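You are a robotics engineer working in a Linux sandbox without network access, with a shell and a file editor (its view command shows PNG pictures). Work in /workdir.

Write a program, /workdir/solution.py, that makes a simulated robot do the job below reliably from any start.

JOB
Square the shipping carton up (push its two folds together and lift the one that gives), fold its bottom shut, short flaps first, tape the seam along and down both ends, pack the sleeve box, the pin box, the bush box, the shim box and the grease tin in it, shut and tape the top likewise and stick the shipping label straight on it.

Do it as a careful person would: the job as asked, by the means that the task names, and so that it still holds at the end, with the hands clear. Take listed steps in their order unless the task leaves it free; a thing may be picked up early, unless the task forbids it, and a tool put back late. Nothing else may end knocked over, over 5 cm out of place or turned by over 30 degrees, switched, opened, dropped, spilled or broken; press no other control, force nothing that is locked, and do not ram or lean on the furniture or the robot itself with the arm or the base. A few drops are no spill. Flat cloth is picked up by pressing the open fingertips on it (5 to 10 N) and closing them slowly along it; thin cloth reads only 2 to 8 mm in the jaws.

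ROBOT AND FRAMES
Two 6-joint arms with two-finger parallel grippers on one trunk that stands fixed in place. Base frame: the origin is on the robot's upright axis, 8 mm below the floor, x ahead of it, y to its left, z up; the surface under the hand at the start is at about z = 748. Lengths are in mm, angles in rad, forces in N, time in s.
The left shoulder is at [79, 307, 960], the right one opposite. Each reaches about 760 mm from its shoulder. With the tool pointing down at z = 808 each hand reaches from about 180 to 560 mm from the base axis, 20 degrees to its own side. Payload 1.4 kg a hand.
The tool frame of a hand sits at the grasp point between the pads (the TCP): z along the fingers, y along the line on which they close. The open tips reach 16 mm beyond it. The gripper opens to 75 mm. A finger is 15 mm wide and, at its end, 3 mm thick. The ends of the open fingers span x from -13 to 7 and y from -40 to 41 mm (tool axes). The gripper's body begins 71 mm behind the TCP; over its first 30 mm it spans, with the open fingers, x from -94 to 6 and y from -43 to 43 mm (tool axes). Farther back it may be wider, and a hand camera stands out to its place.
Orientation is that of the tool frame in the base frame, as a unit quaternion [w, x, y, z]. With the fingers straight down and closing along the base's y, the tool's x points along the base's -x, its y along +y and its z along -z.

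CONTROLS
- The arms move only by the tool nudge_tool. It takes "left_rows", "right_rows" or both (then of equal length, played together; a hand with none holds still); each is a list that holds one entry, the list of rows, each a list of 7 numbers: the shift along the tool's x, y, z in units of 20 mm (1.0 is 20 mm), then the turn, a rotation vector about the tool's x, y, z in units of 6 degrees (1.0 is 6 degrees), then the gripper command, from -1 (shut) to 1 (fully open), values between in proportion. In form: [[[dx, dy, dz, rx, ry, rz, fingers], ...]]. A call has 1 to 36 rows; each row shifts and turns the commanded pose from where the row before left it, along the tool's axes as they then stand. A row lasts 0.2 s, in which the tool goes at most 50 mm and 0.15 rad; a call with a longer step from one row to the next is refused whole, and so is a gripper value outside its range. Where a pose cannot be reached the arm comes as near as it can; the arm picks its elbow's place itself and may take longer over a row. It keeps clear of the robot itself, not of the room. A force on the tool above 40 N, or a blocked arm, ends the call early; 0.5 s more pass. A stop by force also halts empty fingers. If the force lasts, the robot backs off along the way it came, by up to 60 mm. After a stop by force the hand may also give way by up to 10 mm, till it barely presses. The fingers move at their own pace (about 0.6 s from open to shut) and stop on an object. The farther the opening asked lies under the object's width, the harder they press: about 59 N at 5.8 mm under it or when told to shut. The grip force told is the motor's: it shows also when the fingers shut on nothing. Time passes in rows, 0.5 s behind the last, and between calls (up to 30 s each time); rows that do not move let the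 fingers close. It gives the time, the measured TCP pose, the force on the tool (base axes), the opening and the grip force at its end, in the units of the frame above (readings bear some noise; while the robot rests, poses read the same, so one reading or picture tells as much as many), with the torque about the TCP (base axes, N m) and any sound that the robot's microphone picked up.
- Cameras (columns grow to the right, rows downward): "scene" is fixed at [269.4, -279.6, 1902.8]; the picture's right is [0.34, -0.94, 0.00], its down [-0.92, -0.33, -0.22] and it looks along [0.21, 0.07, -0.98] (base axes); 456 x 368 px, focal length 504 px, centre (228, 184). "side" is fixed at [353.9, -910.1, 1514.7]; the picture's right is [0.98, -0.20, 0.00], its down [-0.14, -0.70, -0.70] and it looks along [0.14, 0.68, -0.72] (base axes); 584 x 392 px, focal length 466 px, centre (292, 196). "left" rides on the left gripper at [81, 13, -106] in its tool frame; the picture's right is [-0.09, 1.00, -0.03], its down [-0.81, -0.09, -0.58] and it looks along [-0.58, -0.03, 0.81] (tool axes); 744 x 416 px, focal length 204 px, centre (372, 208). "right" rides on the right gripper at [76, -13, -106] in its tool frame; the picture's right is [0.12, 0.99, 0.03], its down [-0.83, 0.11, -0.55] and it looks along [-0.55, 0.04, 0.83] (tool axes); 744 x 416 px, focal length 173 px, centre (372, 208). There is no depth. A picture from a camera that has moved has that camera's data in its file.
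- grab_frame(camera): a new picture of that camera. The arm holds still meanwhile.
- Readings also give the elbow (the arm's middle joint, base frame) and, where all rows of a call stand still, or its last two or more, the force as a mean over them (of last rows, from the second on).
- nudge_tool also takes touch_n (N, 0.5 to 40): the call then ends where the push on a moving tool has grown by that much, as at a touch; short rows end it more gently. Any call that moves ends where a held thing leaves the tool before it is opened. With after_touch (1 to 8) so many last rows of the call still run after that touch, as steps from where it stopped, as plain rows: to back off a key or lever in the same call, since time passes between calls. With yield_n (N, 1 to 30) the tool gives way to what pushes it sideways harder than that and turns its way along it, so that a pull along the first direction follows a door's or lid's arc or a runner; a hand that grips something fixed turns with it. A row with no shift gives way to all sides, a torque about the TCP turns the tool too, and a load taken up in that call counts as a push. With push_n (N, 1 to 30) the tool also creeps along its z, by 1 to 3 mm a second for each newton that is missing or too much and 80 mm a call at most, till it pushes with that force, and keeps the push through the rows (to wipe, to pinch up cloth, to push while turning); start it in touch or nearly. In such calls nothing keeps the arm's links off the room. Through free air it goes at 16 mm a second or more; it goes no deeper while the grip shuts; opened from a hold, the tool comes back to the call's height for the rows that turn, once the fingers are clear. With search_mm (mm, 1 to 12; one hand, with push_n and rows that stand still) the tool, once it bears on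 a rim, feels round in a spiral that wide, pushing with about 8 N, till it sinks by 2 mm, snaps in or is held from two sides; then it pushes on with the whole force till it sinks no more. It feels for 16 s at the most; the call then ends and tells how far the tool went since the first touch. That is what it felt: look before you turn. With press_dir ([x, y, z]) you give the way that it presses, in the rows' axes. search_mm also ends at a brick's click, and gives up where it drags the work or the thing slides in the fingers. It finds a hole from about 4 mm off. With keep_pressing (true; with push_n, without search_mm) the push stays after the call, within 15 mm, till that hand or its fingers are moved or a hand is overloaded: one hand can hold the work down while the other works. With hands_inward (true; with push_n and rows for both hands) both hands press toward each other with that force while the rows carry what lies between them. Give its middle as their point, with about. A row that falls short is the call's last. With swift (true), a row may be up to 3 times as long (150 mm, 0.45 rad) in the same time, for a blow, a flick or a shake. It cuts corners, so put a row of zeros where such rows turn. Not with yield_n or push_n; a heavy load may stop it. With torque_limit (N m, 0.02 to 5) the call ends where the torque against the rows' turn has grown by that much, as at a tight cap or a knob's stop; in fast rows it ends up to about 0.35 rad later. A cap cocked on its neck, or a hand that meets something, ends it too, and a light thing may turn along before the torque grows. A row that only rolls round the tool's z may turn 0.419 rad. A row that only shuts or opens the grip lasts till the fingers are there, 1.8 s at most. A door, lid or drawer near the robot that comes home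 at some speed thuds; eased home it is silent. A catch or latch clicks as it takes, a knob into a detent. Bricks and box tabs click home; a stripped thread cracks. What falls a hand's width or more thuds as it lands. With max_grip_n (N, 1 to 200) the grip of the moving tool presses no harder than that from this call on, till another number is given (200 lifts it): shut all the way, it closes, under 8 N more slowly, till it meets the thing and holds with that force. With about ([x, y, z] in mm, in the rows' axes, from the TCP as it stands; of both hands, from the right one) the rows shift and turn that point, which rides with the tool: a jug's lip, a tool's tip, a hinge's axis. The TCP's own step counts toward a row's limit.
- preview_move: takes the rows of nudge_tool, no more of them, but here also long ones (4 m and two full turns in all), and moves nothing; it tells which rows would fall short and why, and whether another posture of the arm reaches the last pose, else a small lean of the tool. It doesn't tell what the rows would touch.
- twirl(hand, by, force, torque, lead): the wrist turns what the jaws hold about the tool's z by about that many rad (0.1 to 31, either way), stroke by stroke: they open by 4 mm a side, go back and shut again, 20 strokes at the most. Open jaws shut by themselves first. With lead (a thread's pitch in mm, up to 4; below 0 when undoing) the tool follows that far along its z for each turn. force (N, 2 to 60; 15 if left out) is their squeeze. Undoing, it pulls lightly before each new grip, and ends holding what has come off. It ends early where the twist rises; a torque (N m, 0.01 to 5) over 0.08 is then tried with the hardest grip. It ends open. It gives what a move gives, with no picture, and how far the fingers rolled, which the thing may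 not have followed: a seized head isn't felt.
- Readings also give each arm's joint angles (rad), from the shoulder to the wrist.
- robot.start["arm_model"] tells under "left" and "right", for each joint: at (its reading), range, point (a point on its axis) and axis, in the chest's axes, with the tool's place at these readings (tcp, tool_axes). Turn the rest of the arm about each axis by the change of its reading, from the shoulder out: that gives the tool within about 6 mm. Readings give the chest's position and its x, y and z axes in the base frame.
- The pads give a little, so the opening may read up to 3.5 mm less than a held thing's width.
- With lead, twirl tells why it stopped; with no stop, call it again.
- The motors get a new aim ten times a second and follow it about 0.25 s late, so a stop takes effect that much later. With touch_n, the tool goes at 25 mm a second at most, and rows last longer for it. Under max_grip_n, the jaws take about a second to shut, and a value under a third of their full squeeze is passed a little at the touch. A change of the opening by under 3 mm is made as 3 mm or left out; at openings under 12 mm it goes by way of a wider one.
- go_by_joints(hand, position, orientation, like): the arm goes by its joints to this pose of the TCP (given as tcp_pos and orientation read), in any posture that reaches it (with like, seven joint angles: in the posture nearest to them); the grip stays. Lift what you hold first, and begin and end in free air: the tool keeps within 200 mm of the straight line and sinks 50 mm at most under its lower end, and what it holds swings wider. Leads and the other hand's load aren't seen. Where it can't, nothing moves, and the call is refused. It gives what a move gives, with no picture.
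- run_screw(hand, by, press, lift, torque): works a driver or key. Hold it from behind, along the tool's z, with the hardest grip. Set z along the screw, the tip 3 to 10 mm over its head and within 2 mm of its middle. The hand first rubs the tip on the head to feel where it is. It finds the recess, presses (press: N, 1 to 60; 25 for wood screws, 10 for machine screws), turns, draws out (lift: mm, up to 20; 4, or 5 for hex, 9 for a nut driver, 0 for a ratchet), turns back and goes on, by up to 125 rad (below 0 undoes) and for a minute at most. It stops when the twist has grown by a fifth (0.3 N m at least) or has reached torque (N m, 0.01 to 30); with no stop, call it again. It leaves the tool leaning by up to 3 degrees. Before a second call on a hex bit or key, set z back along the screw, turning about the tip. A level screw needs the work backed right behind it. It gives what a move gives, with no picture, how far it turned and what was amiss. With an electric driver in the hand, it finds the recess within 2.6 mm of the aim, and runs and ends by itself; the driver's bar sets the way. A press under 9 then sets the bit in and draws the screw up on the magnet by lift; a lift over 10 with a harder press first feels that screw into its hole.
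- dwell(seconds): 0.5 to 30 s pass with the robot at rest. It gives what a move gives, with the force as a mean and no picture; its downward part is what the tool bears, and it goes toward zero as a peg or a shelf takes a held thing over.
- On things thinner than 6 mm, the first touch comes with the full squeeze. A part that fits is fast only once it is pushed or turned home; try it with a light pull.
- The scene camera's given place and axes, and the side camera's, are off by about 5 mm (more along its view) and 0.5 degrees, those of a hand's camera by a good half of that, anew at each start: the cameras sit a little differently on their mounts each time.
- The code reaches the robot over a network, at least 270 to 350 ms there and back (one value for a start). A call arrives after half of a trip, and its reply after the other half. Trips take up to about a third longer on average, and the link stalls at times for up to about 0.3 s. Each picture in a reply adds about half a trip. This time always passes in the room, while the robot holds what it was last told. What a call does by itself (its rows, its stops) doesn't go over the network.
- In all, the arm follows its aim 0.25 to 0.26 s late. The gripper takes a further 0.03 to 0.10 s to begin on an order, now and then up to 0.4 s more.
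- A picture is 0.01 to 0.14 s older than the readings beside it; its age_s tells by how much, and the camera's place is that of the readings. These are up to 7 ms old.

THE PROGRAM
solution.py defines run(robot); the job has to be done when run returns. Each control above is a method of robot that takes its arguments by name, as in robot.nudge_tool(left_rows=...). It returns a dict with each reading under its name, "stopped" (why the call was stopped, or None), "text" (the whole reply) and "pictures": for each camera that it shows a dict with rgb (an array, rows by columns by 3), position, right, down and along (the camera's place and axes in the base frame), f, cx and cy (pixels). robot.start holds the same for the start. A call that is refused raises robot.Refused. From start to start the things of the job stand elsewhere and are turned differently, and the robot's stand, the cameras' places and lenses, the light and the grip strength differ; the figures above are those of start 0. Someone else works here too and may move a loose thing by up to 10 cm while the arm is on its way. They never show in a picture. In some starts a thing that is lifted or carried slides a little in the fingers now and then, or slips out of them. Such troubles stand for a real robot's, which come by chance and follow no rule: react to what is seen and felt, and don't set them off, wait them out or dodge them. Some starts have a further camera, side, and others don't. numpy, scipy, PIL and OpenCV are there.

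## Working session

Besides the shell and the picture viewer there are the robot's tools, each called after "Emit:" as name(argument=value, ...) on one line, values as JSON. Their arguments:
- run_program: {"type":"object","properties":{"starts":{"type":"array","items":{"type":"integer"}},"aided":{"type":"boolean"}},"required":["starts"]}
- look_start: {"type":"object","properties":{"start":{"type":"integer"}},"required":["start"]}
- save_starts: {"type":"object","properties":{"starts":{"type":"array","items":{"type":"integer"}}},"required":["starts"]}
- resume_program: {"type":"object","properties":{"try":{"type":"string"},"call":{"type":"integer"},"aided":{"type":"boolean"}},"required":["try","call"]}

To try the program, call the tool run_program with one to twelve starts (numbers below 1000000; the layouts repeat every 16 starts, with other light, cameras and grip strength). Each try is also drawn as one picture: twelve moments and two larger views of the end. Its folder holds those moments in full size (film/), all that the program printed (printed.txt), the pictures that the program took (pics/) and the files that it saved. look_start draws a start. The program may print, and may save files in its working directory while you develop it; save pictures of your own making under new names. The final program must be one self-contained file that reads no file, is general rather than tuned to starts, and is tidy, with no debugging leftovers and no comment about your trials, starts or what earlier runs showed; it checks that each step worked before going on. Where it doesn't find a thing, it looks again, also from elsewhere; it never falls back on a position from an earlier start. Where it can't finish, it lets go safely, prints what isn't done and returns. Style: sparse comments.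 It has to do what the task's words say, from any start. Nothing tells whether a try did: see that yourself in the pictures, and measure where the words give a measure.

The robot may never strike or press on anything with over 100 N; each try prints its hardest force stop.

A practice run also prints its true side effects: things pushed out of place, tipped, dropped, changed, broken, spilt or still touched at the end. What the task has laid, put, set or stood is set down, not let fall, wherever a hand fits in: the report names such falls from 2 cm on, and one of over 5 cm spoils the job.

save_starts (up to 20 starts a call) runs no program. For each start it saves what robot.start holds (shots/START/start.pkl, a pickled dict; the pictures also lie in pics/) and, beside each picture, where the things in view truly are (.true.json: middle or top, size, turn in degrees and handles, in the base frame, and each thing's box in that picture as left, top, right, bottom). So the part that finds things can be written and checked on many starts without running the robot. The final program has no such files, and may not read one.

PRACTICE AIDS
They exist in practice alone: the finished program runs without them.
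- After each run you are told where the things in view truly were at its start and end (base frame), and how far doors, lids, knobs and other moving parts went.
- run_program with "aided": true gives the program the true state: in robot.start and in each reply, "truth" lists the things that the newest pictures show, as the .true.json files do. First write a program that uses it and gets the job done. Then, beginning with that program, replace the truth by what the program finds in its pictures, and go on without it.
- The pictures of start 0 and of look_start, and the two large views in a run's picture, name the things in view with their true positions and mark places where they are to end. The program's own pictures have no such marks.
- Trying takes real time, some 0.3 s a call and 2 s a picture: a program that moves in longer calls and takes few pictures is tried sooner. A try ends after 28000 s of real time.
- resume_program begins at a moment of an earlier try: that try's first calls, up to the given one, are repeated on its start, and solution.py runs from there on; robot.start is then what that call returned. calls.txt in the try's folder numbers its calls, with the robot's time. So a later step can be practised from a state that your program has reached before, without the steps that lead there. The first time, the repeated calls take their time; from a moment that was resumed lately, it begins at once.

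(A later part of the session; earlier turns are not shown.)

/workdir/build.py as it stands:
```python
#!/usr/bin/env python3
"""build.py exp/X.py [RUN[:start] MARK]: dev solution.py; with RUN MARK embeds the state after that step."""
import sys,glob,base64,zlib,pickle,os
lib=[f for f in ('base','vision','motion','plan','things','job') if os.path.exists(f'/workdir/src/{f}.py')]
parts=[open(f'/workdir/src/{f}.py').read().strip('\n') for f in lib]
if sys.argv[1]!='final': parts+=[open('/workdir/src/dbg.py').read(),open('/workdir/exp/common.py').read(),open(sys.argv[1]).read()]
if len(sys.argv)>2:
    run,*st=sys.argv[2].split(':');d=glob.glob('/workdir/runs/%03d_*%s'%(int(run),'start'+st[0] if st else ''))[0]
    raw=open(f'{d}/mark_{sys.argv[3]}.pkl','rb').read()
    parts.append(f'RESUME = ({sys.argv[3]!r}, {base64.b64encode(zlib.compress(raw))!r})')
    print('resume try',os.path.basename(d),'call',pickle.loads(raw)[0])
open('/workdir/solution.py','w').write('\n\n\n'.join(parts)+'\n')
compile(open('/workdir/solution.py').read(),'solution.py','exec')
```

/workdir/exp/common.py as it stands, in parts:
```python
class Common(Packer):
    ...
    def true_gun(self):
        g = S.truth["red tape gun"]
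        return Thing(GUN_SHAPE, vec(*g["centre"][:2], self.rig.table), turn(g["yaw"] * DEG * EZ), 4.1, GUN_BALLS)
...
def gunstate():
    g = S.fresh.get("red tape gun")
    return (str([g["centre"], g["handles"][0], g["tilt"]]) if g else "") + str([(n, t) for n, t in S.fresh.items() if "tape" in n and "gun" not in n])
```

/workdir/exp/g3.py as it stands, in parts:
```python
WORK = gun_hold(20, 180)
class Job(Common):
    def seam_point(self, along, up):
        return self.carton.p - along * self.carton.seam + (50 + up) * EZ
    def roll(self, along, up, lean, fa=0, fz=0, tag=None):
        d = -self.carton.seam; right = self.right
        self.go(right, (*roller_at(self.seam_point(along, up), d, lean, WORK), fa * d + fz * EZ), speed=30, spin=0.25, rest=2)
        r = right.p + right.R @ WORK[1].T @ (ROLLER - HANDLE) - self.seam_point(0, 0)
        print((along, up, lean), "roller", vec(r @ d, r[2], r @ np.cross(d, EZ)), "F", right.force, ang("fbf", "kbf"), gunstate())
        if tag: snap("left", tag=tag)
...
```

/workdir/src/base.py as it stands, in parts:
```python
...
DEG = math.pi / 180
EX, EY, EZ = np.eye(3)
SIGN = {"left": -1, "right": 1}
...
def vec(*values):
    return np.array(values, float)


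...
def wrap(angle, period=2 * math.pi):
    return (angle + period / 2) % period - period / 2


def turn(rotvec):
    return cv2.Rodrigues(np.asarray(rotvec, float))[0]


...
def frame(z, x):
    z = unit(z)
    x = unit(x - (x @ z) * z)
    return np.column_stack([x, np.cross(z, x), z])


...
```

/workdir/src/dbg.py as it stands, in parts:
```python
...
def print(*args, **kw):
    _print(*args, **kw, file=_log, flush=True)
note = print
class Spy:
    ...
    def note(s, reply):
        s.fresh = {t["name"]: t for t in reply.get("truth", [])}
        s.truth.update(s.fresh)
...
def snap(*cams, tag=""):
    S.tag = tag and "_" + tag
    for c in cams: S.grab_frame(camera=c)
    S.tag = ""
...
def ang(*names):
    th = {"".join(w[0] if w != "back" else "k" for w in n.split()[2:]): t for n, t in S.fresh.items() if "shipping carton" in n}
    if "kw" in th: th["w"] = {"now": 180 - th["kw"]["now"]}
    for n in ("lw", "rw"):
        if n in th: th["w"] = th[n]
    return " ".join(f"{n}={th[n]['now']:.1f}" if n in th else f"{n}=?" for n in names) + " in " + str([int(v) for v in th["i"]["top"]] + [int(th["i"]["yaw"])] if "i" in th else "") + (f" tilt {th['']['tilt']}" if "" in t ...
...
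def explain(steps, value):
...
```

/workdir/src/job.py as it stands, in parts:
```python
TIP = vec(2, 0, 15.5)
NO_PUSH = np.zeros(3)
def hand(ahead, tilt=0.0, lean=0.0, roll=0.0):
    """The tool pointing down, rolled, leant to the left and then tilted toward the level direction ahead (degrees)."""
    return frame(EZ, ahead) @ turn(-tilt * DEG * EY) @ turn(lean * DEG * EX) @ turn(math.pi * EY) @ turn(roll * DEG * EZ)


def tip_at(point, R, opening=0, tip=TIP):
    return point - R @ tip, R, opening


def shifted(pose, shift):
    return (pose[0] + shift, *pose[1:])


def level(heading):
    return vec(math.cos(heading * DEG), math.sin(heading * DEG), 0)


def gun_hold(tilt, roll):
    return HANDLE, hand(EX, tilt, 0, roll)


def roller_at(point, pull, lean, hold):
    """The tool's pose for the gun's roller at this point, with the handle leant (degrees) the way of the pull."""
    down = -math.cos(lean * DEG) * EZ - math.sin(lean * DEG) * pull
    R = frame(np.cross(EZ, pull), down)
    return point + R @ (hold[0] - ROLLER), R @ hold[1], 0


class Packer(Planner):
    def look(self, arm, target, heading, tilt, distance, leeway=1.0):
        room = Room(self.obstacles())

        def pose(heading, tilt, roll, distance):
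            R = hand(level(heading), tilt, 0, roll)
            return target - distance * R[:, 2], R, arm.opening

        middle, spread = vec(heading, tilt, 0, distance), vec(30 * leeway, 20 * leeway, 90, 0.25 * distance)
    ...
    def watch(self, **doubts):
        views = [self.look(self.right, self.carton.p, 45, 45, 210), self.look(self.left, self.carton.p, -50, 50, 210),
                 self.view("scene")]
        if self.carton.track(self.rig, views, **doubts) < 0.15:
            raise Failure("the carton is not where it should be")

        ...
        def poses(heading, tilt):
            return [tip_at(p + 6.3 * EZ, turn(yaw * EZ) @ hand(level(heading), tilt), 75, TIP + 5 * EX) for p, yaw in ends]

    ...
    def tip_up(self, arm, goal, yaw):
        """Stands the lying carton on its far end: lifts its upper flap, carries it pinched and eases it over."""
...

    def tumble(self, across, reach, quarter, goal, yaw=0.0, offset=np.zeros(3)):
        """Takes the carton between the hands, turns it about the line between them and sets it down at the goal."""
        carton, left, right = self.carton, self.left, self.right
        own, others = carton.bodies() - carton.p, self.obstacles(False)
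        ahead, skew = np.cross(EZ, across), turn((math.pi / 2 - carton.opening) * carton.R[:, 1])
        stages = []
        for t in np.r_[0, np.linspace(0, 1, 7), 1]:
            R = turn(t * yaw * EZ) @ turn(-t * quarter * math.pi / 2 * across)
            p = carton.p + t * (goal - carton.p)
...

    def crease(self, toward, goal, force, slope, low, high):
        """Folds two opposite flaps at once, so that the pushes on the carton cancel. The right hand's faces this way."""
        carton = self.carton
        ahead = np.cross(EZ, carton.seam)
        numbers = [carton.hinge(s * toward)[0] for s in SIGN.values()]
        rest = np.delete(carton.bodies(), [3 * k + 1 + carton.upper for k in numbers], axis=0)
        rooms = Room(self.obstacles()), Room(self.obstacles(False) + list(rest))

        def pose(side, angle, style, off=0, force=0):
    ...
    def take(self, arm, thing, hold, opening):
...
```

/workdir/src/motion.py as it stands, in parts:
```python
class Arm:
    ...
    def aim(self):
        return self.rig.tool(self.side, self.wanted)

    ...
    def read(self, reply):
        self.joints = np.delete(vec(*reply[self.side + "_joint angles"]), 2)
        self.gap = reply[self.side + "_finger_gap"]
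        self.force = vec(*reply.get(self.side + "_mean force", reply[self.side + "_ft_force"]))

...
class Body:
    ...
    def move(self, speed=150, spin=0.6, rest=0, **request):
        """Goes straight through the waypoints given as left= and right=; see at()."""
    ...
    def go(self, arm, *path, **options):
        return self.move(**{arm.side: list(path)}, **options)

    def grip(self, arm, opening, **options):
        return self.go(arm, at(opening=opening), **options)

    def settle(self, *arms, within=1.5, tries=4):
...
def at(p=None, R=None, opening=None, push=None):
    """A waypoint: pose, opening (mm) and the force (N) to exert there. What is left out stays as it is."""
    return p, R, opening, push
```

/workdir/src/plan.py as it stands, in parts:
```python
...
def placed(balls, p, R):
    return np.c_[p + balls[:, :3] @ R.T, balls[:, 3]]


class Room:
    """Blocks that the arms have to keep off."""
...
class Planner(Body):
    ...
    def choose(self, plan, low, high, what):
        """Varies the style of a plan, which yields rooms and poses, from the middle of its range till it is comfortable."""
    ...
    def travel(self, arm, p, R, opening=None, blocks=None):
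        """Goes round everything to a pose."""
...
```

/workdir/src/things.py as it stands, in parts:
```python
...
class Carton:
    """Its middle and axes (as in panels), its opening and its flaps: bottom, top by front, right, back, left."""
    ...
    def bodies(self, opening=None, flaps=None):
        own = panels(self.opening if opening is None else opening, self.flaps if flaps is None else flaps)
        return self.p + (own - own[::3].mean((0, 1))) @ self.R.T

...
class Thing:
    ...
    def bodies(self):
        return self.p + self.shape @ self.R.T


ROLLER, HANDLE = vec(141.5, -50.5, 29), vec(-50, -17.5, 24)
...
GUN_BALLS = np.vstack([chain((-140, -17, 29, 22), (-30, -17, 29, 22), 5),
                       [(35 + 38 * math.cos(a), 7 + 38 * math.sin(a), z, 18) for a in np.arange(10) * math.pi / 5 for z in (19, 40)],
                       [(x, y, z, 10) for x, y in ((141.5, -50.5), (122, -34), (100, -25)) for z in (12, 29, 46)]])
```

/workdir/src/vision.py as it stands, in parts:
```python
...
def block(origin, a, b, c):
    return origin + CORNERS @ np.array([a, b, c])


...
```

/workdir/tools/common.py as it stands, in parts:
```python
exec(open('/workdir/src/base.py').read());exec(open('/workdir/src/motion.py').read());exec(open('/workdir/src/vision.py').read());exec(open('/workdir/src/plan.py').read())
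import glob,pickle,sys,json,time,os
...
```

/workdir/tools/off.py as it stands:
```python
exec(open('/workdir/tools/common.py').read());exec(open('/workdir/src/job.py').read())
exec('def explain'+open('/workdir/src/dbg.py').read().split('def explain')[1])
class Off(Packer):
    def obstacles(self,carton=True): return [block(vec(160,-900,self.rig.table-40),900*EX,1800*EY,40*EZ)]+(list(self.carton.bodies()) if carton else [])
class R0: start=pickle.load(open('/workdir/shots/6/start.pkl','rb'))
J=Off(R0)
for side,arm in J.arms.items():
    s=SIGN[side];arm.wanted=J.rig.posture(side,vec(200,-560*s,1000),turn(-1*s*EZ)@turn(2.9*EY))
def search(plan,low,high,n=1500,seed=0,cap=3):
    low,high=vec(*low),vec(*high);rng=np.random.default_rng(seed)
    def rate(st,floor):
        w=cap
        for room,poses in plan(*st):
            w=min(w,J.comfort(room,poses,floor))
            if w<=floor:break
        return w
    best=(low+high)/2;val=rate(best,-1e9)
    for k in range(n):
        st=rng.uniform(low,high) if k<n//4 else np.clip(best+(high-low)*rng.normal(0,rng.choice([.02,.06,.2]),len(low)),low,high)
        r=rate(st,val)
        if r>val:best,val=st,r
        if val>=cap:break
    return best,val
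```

View /workdir/v/m.png

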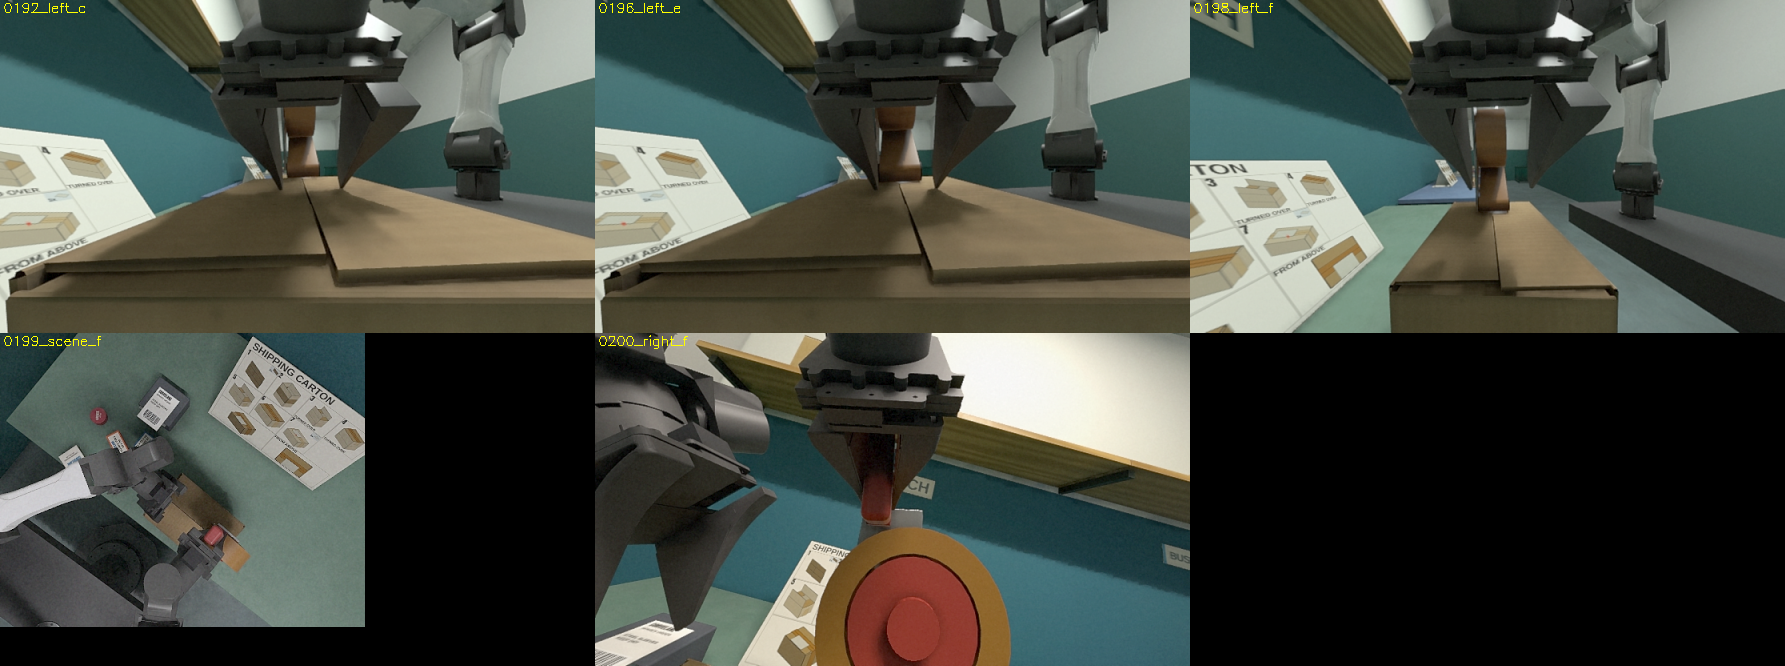

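```bash
cd /workdir
cat >> exp/g3.py <<'E'
class Job(Job):
    def over(self):
        left, c = self.left, self.carton
        self.travel(left, vec(560, 190, 960), hand(level(-100), 70, 0, 0), 75)
        self.roll(30, 12, 10, 1, -6); self.roll(100, 12, 10, 1, -6, "a"); self.roll(105, 9, 10, 1, 0)
        self.roll(160, 9, 10, 1, 0, "b"); self.roll(160, -5, 10, 0, 0, "c"); self.roll(155, -20, 5, 0, 0, "d"); self.roll(150, -30, 0, 0, 0, "e"); self.roll(150, -40, -10, 0, 0, "f")
        self.roll(190, -40, -10, 0, 0); self.roll(190, 60, 0, 0, 0, "g"); snap("scene")
STEPS = ["lay", "over"]
E
./build.py exp/g3.py 60 lay && ./dry.py 6 | tail -8
```

```text
resume try 060_start6 call 200
dry 0 calls 0 s

Failure: the left arm does not reach [560. 190. 960.]
```

```bash
cd /workdir && sed -i 's/self.travel(left, vec(560, 190, 960), hand(level(-100), 70, 0, 0), 75)/self.peek(left, vec(465, -10, 915), vec(580, 110, 940), clear=30); print(left.p, left.R)/' exp/g3.py && ./build.py exp/g3.py 60 lay && ./dry.py 6 v| head -8
```

```text
resume try 060_start6 call 200
REACH right 0.65 clear -1 [ 470.  -15. 1127.] [0.86 0.32 1.27 0.52 2.45 0.33] over:self.roll(160, 9, 10, 1, 0, "b"); self.roll(160, - roll:self.go(right, (*roller_at(self.seam_point(along, 
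REACH right 0.84 clear -3 [ 468.  -36. 1067.] [0.78 0.1  1.8  0.08 2.27 0.54] over:self.roll(190, -40, -10, 0, 0); self.roll(190, 60, roll:self.go(right, (*roller_at(self.seam_point(along, 
dry 11 calls 33 s
[506.    0.3 962.4] [[ 0.8  0.5 -0. ]
 [ 0.  -0.1 -1. ]
 [-0.5  0.8 -0.1]]
(30, 12, 10) roller [30. 12. -0.] F [-0.4 -0.4  0.4] fbf=? kbf=? in  []
(100, 12, 10) roller [100.  12.  -0.] F [-0.4 -0.4  0.4] fbf=? kbf=? in  []
```

```bash
cd /workdir && sed -i 's/self.peek(left, vec(465, -10, 915), vec(580, 110, 940), clear=30); print(left.p, left.R)/self.peek(left, vec(465, -10, 915), vec(630, 110, 950), clear=30); print(left.p)/' exp/g3.py && ./build.py exp/g3.py 60 lay && ./dry.py 6 v| head -4
```

```text
resume try 060_start6 call 200
REACH right 0.75 clear -2 [ 464.  -83. 1130.] [0.75 0.09 1.55 0.4  2.36 0.24] over:self.roll(30, 12, 10, 1, -6); self.roll(100, 12, 1 roll:self.go(right, (*roller_at(self.seam_point(along, 
REACH right 0.67 clear -26 [ 469.  -32. 1127.] [0.84 0.26 1.36 0.48 2.43 0.31] over:self.roll(160, 9, 10, 1, 0, "b"); self.roll(160, - roll:self.go(right, (*roller_at(self.seam_point(along, 
REACH right 0.86 clear -20 [ 467.  -53. 1067.] [0.74 0.05 1.86 0.06 2.24 0.52] over:self.roll(190, -40, -10, 0, 0); self.roll(190, 60, roll:self.go(right, (*roller_at(self.seam_point(along, 
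dry 10 calls 29 s
```

```bash
cd /workdir && sed -i 's/self.peek(left, vec(465, -10, 915), vec(630, 110, 950), clear=30); print(left.p)/self.travel(left, vec(430, 170, 900), hand(level(-25), 45), 75)/' exp/g3.py && ./build.py exp/g3.py 60 lay && ./dry.py 6 | head -4
```

```text
resume try 060_start6 call 200
dry 11 calls 33 s

== over call 219 t 33
```

Emit:
resume_program(try="060_start6", call=200, aided=true)

```text
start 6: the program ran to its end; ended at 535 s after 19 calls; force stops 0; side effects: order gun is still touched; picture: runs/061_start6/film.png
truly, at the start (base frame, mm): shipping carton middle [510.0, -92.0, 750.0], turned -80.0 degrees; sleeve box middle [406.0, 142.0, 762.0], turned -83.0 degrees; shipping carton inside top [469.0, -99.0, 826.0], turned -80.0 degrees; pin box middle [507.0, 183.0, 762.0], turned 64.0 degrees; bush box middle [390.0, 277.0, 764.0], turned 160.0 degrees; shim box middle [563.0, 117.0, 761.0], turned 174.0 degrees; grease tin middle [547.0, 291.0, 763.0], turned 33.0 degrees; shipping label middle [667.0, 138.0, 823.0], turned -92.0 degrees; shipping carton left bottom flap middle [423.0, -72.0, 756.0], turned to 0.0 degrees (shut 90.0, open 0.0); shipping carton front bottom flap middle [426.0, -107.0, 750.0], turned to 0.0 degrees (shut 90.0, open 0.0); shipping carton left wall middle [504.0, -57.0, 756.0], turned to 2.0 degrees (shut 90.0, open 0.0); shipping carton back bottom flap middle [453.0, -255.0, 759.0], turned to 0.0 degrees (shut 90.0, open 0.0); shipping carton right bottom flap middle [463.0, -289.0, 752.0], turned to -0.0 degrees (shut 90.0, open 0.0); shipping carton back wall middle [538.0, -239.0, 759.0], turned to 178.0 degrees (shut 90.0, open 0.0); shipping carton left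 top flap middle [585.0, -42.0, 756.0], turned to 0.0 degrees (shut 90.0, open 0.0); shipping carton front top flap middle [595.0, -76.0, 750.0], turned to 0.0 degrees (shut 90.0, open 0.0)
truly, at the end (base frame, mm): shipping carton middle [374.0, -154.0, 872.0], turned -92.0 degrees; sleeve box middle [406.0, 142.0, 762.0], turned -83.0 degrees; shipping carton inside top [451.0, -157.0, 914.0], turned -92.0 degrees; pin box middle [507.0, 183.0, 762.0], turned 64.0 degrees; shim box middle [562.0, 120.0, 761.0], turned 177.0 degrees; grease tin middle [547.0, 291.0, 763.0], turned 33.0 degrees; shipping label middle [667.0, 138.0, 823.0], turned -92.0 degrees; red tape gun middle [471.0, 2.0, 1128.0], turned 111.0 degrees; shipping carton left wall middle [455.0, -48.0, 872.0], turned to 87.4 degrees (shut 90.0, open 0.0); shipping carton left top flap middle [455.0, -49.0, 790.0], turned to 1.3 degrees (shut 90.0, open 0.0); shipping carton left bottom flap middle [452.0, -86.0, 915.0], turned to 91.2 degrees (shut 90.0, open 0.0); label feeder middle [693.0, 137.0, 785.0], turned -92.0 degrees; shipping carton back bottom flap middle [489.0, -165.0, 920.0], turned to 90.3 degrees (shut 90.0, open 0.0); shipping carton front bottom flap middle [412.0, -155.0, 920.0], turned to 90.3 degrees (shut 90.0, open 0.0); shipping carton front top flap middle [375.0, -154.0, 786.0], turned to 1.0 degrees (shut 90.0, open 0.0); shipping carton right bottom flap middle [450.0, -234.0, 916.0], turned to 90.1 degrees (shut 90.0, open 0.0)
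truly, parts that move: shipping carton left bottom flap turns from 90 (shut) to 0 (open) degrees: 0 at the start, 0 to 91.2 on the way, 91.2 at the end; shipping carton front bottom flap turns from 90 (shut) to 0 (open) degrees: 0 at the start, 0 to 90.3 on the way, 90.3 at the end; shipping carton left wall turns from 90 (shut) to 0 (open) degrees: 2 at the start, 2 to 87.4 on the way, 87.4 at the end; shipping carton back bottom flap turns from 90 (shut) to 0 (open) degrees: 0 at the start, 0 to 90.3 on the way, 90.3 at the end; shipping carton right bottom flap turns from 90 (shut) to 0 (open) degrees: -0 at the start, -0 to 90.1 on the way, 90.1 at the end; shipping carton back wall turns from 90 (shut) to 0 (open) degrees: 178 at the start, 92.6 to 178 on the way, 92.6 at the end; shipping carton left top flap turns from 90 (shut) to 0 (open) degrees: 0 at the start, 0 to 1.3 on the way, 1.3 at the end; shipping carton front top flap turns from 90 (shut) to 0 (open) degrees: 0 at the start, 0 to 1 on the way, 1 at the end
```

```bash
cd /workdir && ./lg | cut -c1-125 | tail -40; ./tx; GAMMA=0.7 ./mont.py last "left_" 4 1.3 0 60 330 340
```

```text
(30, 12, 10) roller [35.4  7.2 -1.7] F [-1.3 -3.7 -0.9] fbf=90.3 kbf=90.3 in [455, -138, 914, -95] tilt 90 [[459.0, -130.0, 1
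(100, 12, 10) roller [102.8 -16.5 -17.6] F [-1.9 -0.8 -4.3] fbf=90.3 kbf=90.3 in [451, -157, 914, -92] tilt 90 [[458.0, -56.0
(105, 9, 10) roller [122.   -2.2  -2. ] F [-1.7 -3.4 -6.6] fbf=90.3 kbf=90.3 in [451, -157, 914, -92] tilt 90 [[466.0, -46.0,
(160, 9, 10) roller [181.7  13.    2.4] F [-4.8 -7.3 -9.5] fbf=90.3 kbf=90.3 in [451, -157, 914, -92] tilt 90 [[471.0, 8.0, 1
(160, -5, 10) roller [169.5  -7.6   1.3] F [ 4.3  5.7 -0.2] fbf=90.3 kbf=90.3 in [451, -157, 914, -92] tilt 90 [[469.0, 3.0, 
(155, -20, 5) roller [157.9 -20.5   2.9] F [ 4.5  7.6 -0.7] fbf=90.3 kbf=90.3 in [451, -157, 914, -92] tilt 90 [[467.0, -18.0
(150, -30, 0) roller [153.6 -28.6   2.8] F [ 2.9  5.8 -2.1] fbf=90.3 kbf=90.3 in [451, -157, 914, -92] tilt 90 [[465.0, -36.0
(150, -40, -10) roller [159.1 -33.    5.5] F [ 4.2  3.9 -1.5] fbf=90.3 kbf=90.3 in [451, -157, 914, -92] tilt 90 [[465.0, -58
(190, -40, -10) roller [193.3 -36.5   1.7] F [-3.5 -4.5 -6.4] fbf=90.3 kbf=90.3 in [451, -157, 914, -92] tilt 90 [[467.0, -24
(190, 60, 0) roller [192.3  63.6   2.2] F [ -5.5  -7.9 -11.7] fbf=90.3 kbf=90.3 in [451, -157, 914, -92] tilt 90 [[471.0, 2.0
== over call 219 t 534
202     heard: rip, rip 
203     heard: rip, rip 
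216     heard: snap 
/workdir/runs/061_start6 7
```

View /workdir/v/m.png

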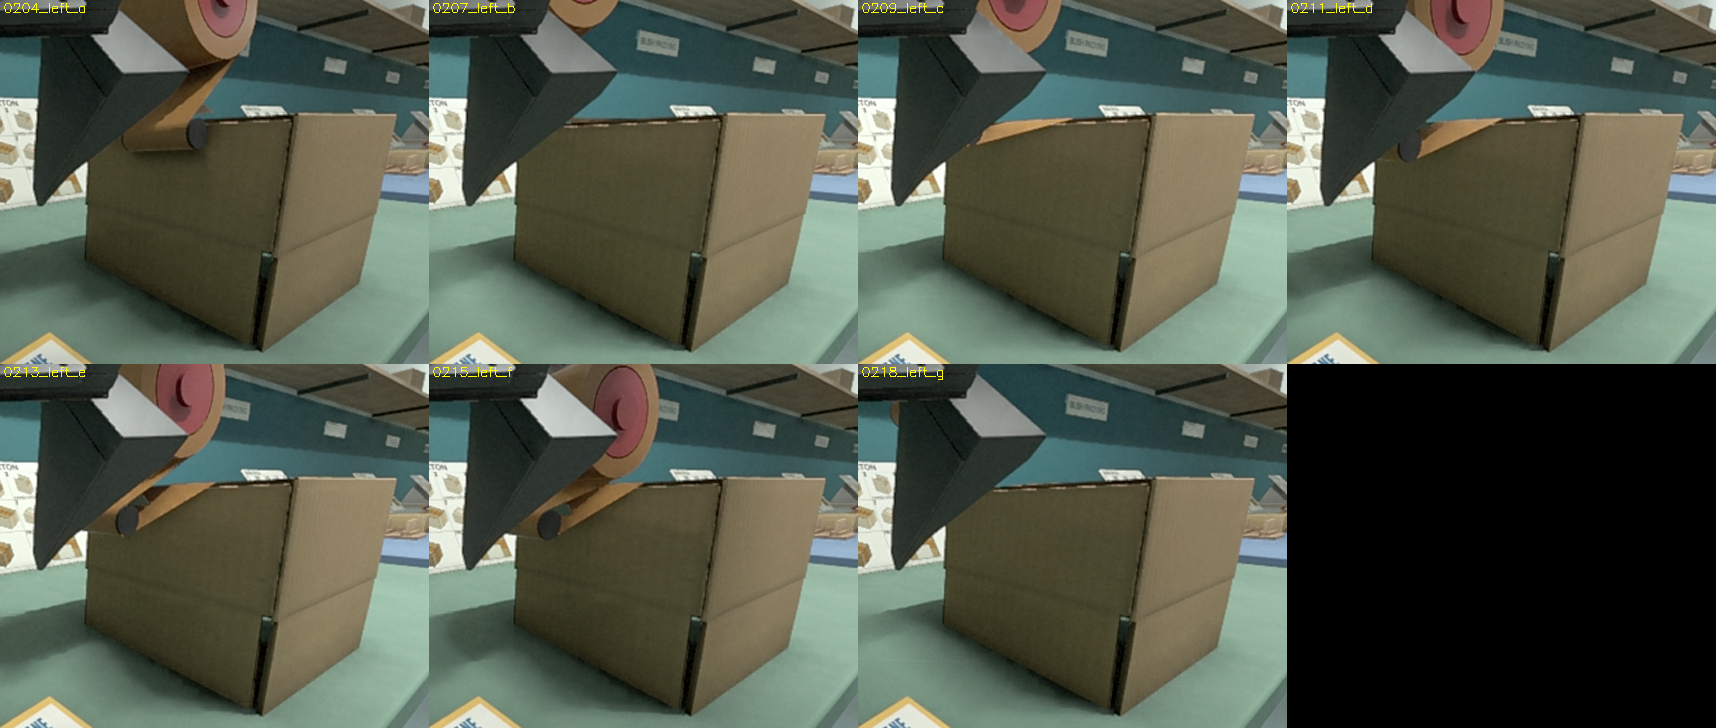

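```bash
cd /workdir
cat > /tmp/a.py <<'E'
exec(open('/workdir/tools/off.py').read())
T=J.rig.table
table=J.obstacles(False)
def scene(x,y,h,top):
    c=Carton(vec(x,y,T+top-50),frame(level(h-90),-level(h)));c.opening=math.pi/2;c.flaps[:]=math.pi/2
    return c
for h in map(int,sys.argv[1:]):
  d=level(h);far=level(h-90)
  def plan(x,y,tilt,ah,at_,bh,bt,br,ba,bc):
    hold=gun_hold(tilt,180);J.right.carried=placed(GUN_BALLS,-hold[0]@hold[1],hold[1].T)
    for top in (174.5,100):
        c=vec(x,y,T+top);room=Room(table);box=Room(table+[block(c-114*d-79*far-top*EZ,228*d,158*far,top*EZ)])
        A=tip_at(c+30*d,hand(level(h+180+ah),at_),60)
        B=tip_at(c+ba*d+bc*far,hand(level(bh),bt,0,br),0)
        for along,up,lean,L in ((126,-52,55,B),(-126,-52,-5,A),(100,12,40,B),(-50,12,10,A),(-126,0,-5,A),(126,0,55,B)):
            yield room,{"right":roller_at(c+along*d+up*EZ,d,lean,hold),"left":L}
        yield box,{"left":B}
  best=max((search(plan,(360,-300,12,-35,10,-110,0,-90,-60,-50),(540,50,35,35,55,0,65,90,90,55),n=1600,seed=k,cap=1.5) for k in range(2)),key=lambda r:r[1])
  b,val=best
  print(h,b.round(),round(val,2),explain(plan(*b),0)[:70],flush=True)
E
python3 /tmp/a.py 90 120 150 > /tmp/o1 & python3 /tmp/a.py 105 135 165 > /tmp/o2; wait; cat /tmp/o1 /tmp/o2 | sort -n
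```

```text
90 [ 419. -247.   25.   17.   46.  -28.   65.   87.  -52.  -21.] 0.07 0.07 7 arms | 0.08 13l ball[-9, -3, 4]@[383, -303, 843] | 0.08 6l ball
105 [ 360. -201.   13.   -9.   49. -110.   65.  -11.   90.   55.] 0.38 0.38 5 arms | 0.40 2 arms | 0.45 9 arms
120 [ 419. -200.   20.   10.   55. -101.   61.  -14.   81.   55.] 1.43 1.43 7r stand | 1.47 13l ball[4, 4, -3]@[432, -86, 847] | 1.47 6l ball
135 [455. -75.  23. -25.  42. -91.  60. -16.  66.  53.] 1.5 1.56 7r stand | 1.61 13l ball[4, 4, -3]@[448, 27, 847] | 1.61 6l ball[
150 [467. -47.  18.  -1.  55. -77.  64.   4. -20.  52.] 0.96 0.96 7r stand | 0.97 4r J3 | 1.20 13l ball[4, -4, -3]@[503, 4, 846]
165 [412. -12.  19. -11.  45. -18.  37. -90. -35.  34.] -0.08 -0.08 7r stand | -0.07 4r J3 | 0.25 2 arms
```

```bash
cd /workdir
python3 - <<'E'
s=open('/workdir/src/job.py').read()
a=s.index("    def tumble(self"); b=s.index("    def crease(self")
s=s[:a]+'''    def shift(self, goal, heading, over=0):
        """Slides the carton between both hands to the goal; with over, it also rolls that far onto its far side."""
        carton = self.carton
        u, v = carton.seam, np.cross(EZ, carton.seam)
        own, others = carton.bodies() - carton.p, self.obstacles(False)
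        yaw = wrap(heading * DEG - math.atan2(v[1], v[0]))
        pivot = -45 * v - 15 * EZ if over else 15 * EZ * carton.upper
        stages = []
        for t in np.linspace(0, 1, 7):
            R = turn(t * yaw * EZ) @ turn(-t * over * DEG * u)
            p = carton.p + t * (vec(*goal, 0) - carton.p)
            p[2] = self.rig.table - (own @ R.T)[..., 2].min()
            stages.append((p, R, Room(others + list(p + own @ R.T))))

        def hands(k, style, off=0, force=0):
            p, R, _ = stages[k]
            ahead, rolled = turn(k / 6 * yaw * EZ) @ v, min(k, 4) / 6 * over
            return {side: (*tip_at(p + R @ (pivot + s * (117 + off) * u), hand(ahead, tilt - rolled, s * lean, -s * roll)),
                           -s * force * R @ u)
                    for (side, s), (tilt, lean, roll) in zip(SIGN.items(), np.reshape(style, (2, 3)))}

        style = self.choose(lambda *style: ((stages[k][2], hands(k, style, off)) for k, off in ((0, 2), (6, 2), (4, 2), (2, 2), (6, 25), (0, 25))),
                            (over / 4 - 10, 25, 30) * 2, (over / 3 + 50, 70, 110) * 2, "move the carton")
        for side, arm in self.arms.items():
            self.travel(arm, *hands(0, style, 25)[side][:3])
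        self.move(**hands(0, style, 8), speed=50)
        self.settle(*self.arms.values())
        self.both([hands(0, style, 0, force) for force in np.linspace(0, 14, 12)], speed=20)
        for k in range(1, 7):
            self.both([hands(k, style, 0, 14)], speed=50, spin=0.25, rest=1)
            note(ang("w"), self.left.p - self.left.aim[0], self.right.p - self.right.aim[0])
        self.both([hands(6, style, 0, force) for force in np.linspace(14, 0, 8)] + [hands(6, style, 25)], speed=40)
        self.left.idle = self.right.idle = True
        carton.p, carton.R = stages[-1][0], stages[-1][1] @ carton.R
        self.watch(shift=15)

'''+s[b:]
s+='''
    def tape(self):
        """Rolls the gun up the right end, along the seam and down the left end, while the left hand holds the carton."""
        carton, left, right = self.carton, self.left, self.right
        pull, far, top = -carton.seam, np.cross(EZ, carton.seam), carton.p + 50 * EZ
        ajar = self.obstacles()
        carton.flaps[carton.upper] = 90 * DEG
        room = Room(self.obstacles())
        right.contact = (ROLLER - HANDLE) @ WORK[1]
        error = np.zeros(3)

        def roller(along, up, lean, push=NO_PUSH):
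            return *roller_at(top + error + along * pull + up * EZ, pull, lean, WORK), push

        def straddle(up, heading, tilt, opening=50):
            return tip_at(top + 30 * pull + up * EZ, hand(turn(heading * DEG * EZ) @ -pull, tilt), opening, TIP + 5 * EX)

        def steady(up, along, across, heading, tilt, roll):
            return tip_at(top + along * pull + across * far + up * EZ, hand(level(heading), tilt, 0, roll), 0, TIP + 5 * EX)

        def plan(*style):
            for spot in ((130, -60, 55), (130, 0, 55), (95, 16, 45)):
                yield room, {"right": roller(*spot), "left": steady(3, *style[2:])}
            for spot in ((-130, -60, -5), (-45, 16, 10), (-130, 0, -5)):
                yield room, {"right": roller(*spot), "left": straddle(3, *style[:2])}

        def tell(tag):
            r = right.p + right.R @ right.contact - top
            note(tag, vec(r @ pull, r[2], r @ far), right.force, ang("fbf", "ftf"), [l for l in self.last["text"].split("\\n") if "heard" in l])

        style = self.choose(plan, (-20, 35, 10, 30, -120, 45, -50), (20, 60, 70, 55, -70, 68, 20), "tape the seam")
        self.travel(left, *straddle(62, *style[:2], 70), blocks=ajar)
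        self.settle(left)
        self.go(left, straddle(36, *style[:2], 70), (*straddle(0, *style[:2]), -16 * EZ), speed=25, rest=1)
        self.travel(right, *roller(-150, -60, -3)[:3])
        self.go(right, roller(-132, -60, -3), speed=30)
        self.settle(right)
        self.go(right, roller(-126, -60, -3), at(push=5 * pull), speed=20, rest=2)
        tell("on")
        self.go(right, roller(-126, -6, -3, 5 * pull), speed=25, rest=1)
        tell("up")
        self.go(right, roller(-122, 10, 0, 2.5 * pull), roller(-106, 13, 5), roller(-102, 12, 10, -6 * EZ), speed=20, spin=0.2, rest=2)
        tell("top")
        error += (right.p + right.R @ right.contact - top - 12 * EZ) * EZ
        self.go(right, roller(-102, 12, 10, -6 * EZ), roller(-45, 12, 10, -6 * EZ), speed=30, rest=1)
        tell("-45")
        self.go(left, at(push=NO_PUSH), shifted(straddle(30, *style[:2]), 20 * pull))
        self.travel(left, *shifted(steady(40, *style[2:]), 30 * far))
        self.go(right, roller(30, 12, 25, -6 * EZ), roller(95, 12, 45, -6 * EZ), speed=40, spin=0.2, rest=1)
        tell("95")
        self.go(left, steady(0, *style[2:]), at(push=-18 * EZ), speed=40)
        snap("left")
        for a in (0, 30, 60, 90):
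            n = math.cos(a * DEG) * EZ + math.sin(a * DEG) * pull
            self.go(right, roller(107 + a / 13 + 12 * n @ pull, 12 * n[2] - a / 20, 55, -5 * n), speed=25, spin=0.2, rest=1)
            tell(a)
        self.go(right, roller(126, -60, 55, -5 * pull), speed=25, rest=2)
        tell("down"); snap("left")
        for lean in (45, 35, 25, 15):
            self.go(right, roller(126 + max(0, 40 - lean) / 2, -60, lean, -3 * pull), speed=40, spin=0.2, rest=1)
            tell(lean)
        for along in (160, 190, 220, 250):
            self.go(right, roller(along, -60, 15), speed=40, rest=1)
            tell(along)
        self.go(left, at(push=NO_PUSH), steady(40, *style[2:]))
'''
s=s.replace("class Packer(Planner):","WORK = gun_hold(20, 180)\n\n\nclass Packer(Planner):")
open('/workdir/src/job.py','w').write(s)
s=open('/workdir/src/motion.py').read()
s=s.replace('''    def grip(self''','''    def both(self, path, **options):
        return self.move(**{side: [poses[side] for poses in path] for side in SIGN}, **options)

    def grip(self''')
open('/workdir/src/motion.py','w').write(s)
E
cat > exp/g4.py <<'E'
class Job(Common):
    def align(self):
        self.shift((430, -150), 37)
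    def pick(self):
        self.gun = self.true_gun()
        self.take(self.right, self.gun, WORK, 60); print(gunstate())
        self.go(self.right, at(self.right.aim[0] + 60 * EZ)); snap("right")
STEPS = ["park", "align", "pick", "tape"]
E
./build.py exp/g4.py 58 park && ./dry.py 6 | cut -c1-250
```

```text
resume try 058_start6 call 161
dry 44 calls 117 s
tape the seam [ -1.4  47.   41.6  44.2 -95.4  58.5 -17.9] 0.36 899 0.36 3r ball[176, 33, 77]@[522, -244, 864] | 0.36 0r ball[187, 33, 45]@[338, -56, 864] | 0.40 4r ball[176, 33, 77]@[471, -176, 940]
== tape call 211 t 117
```

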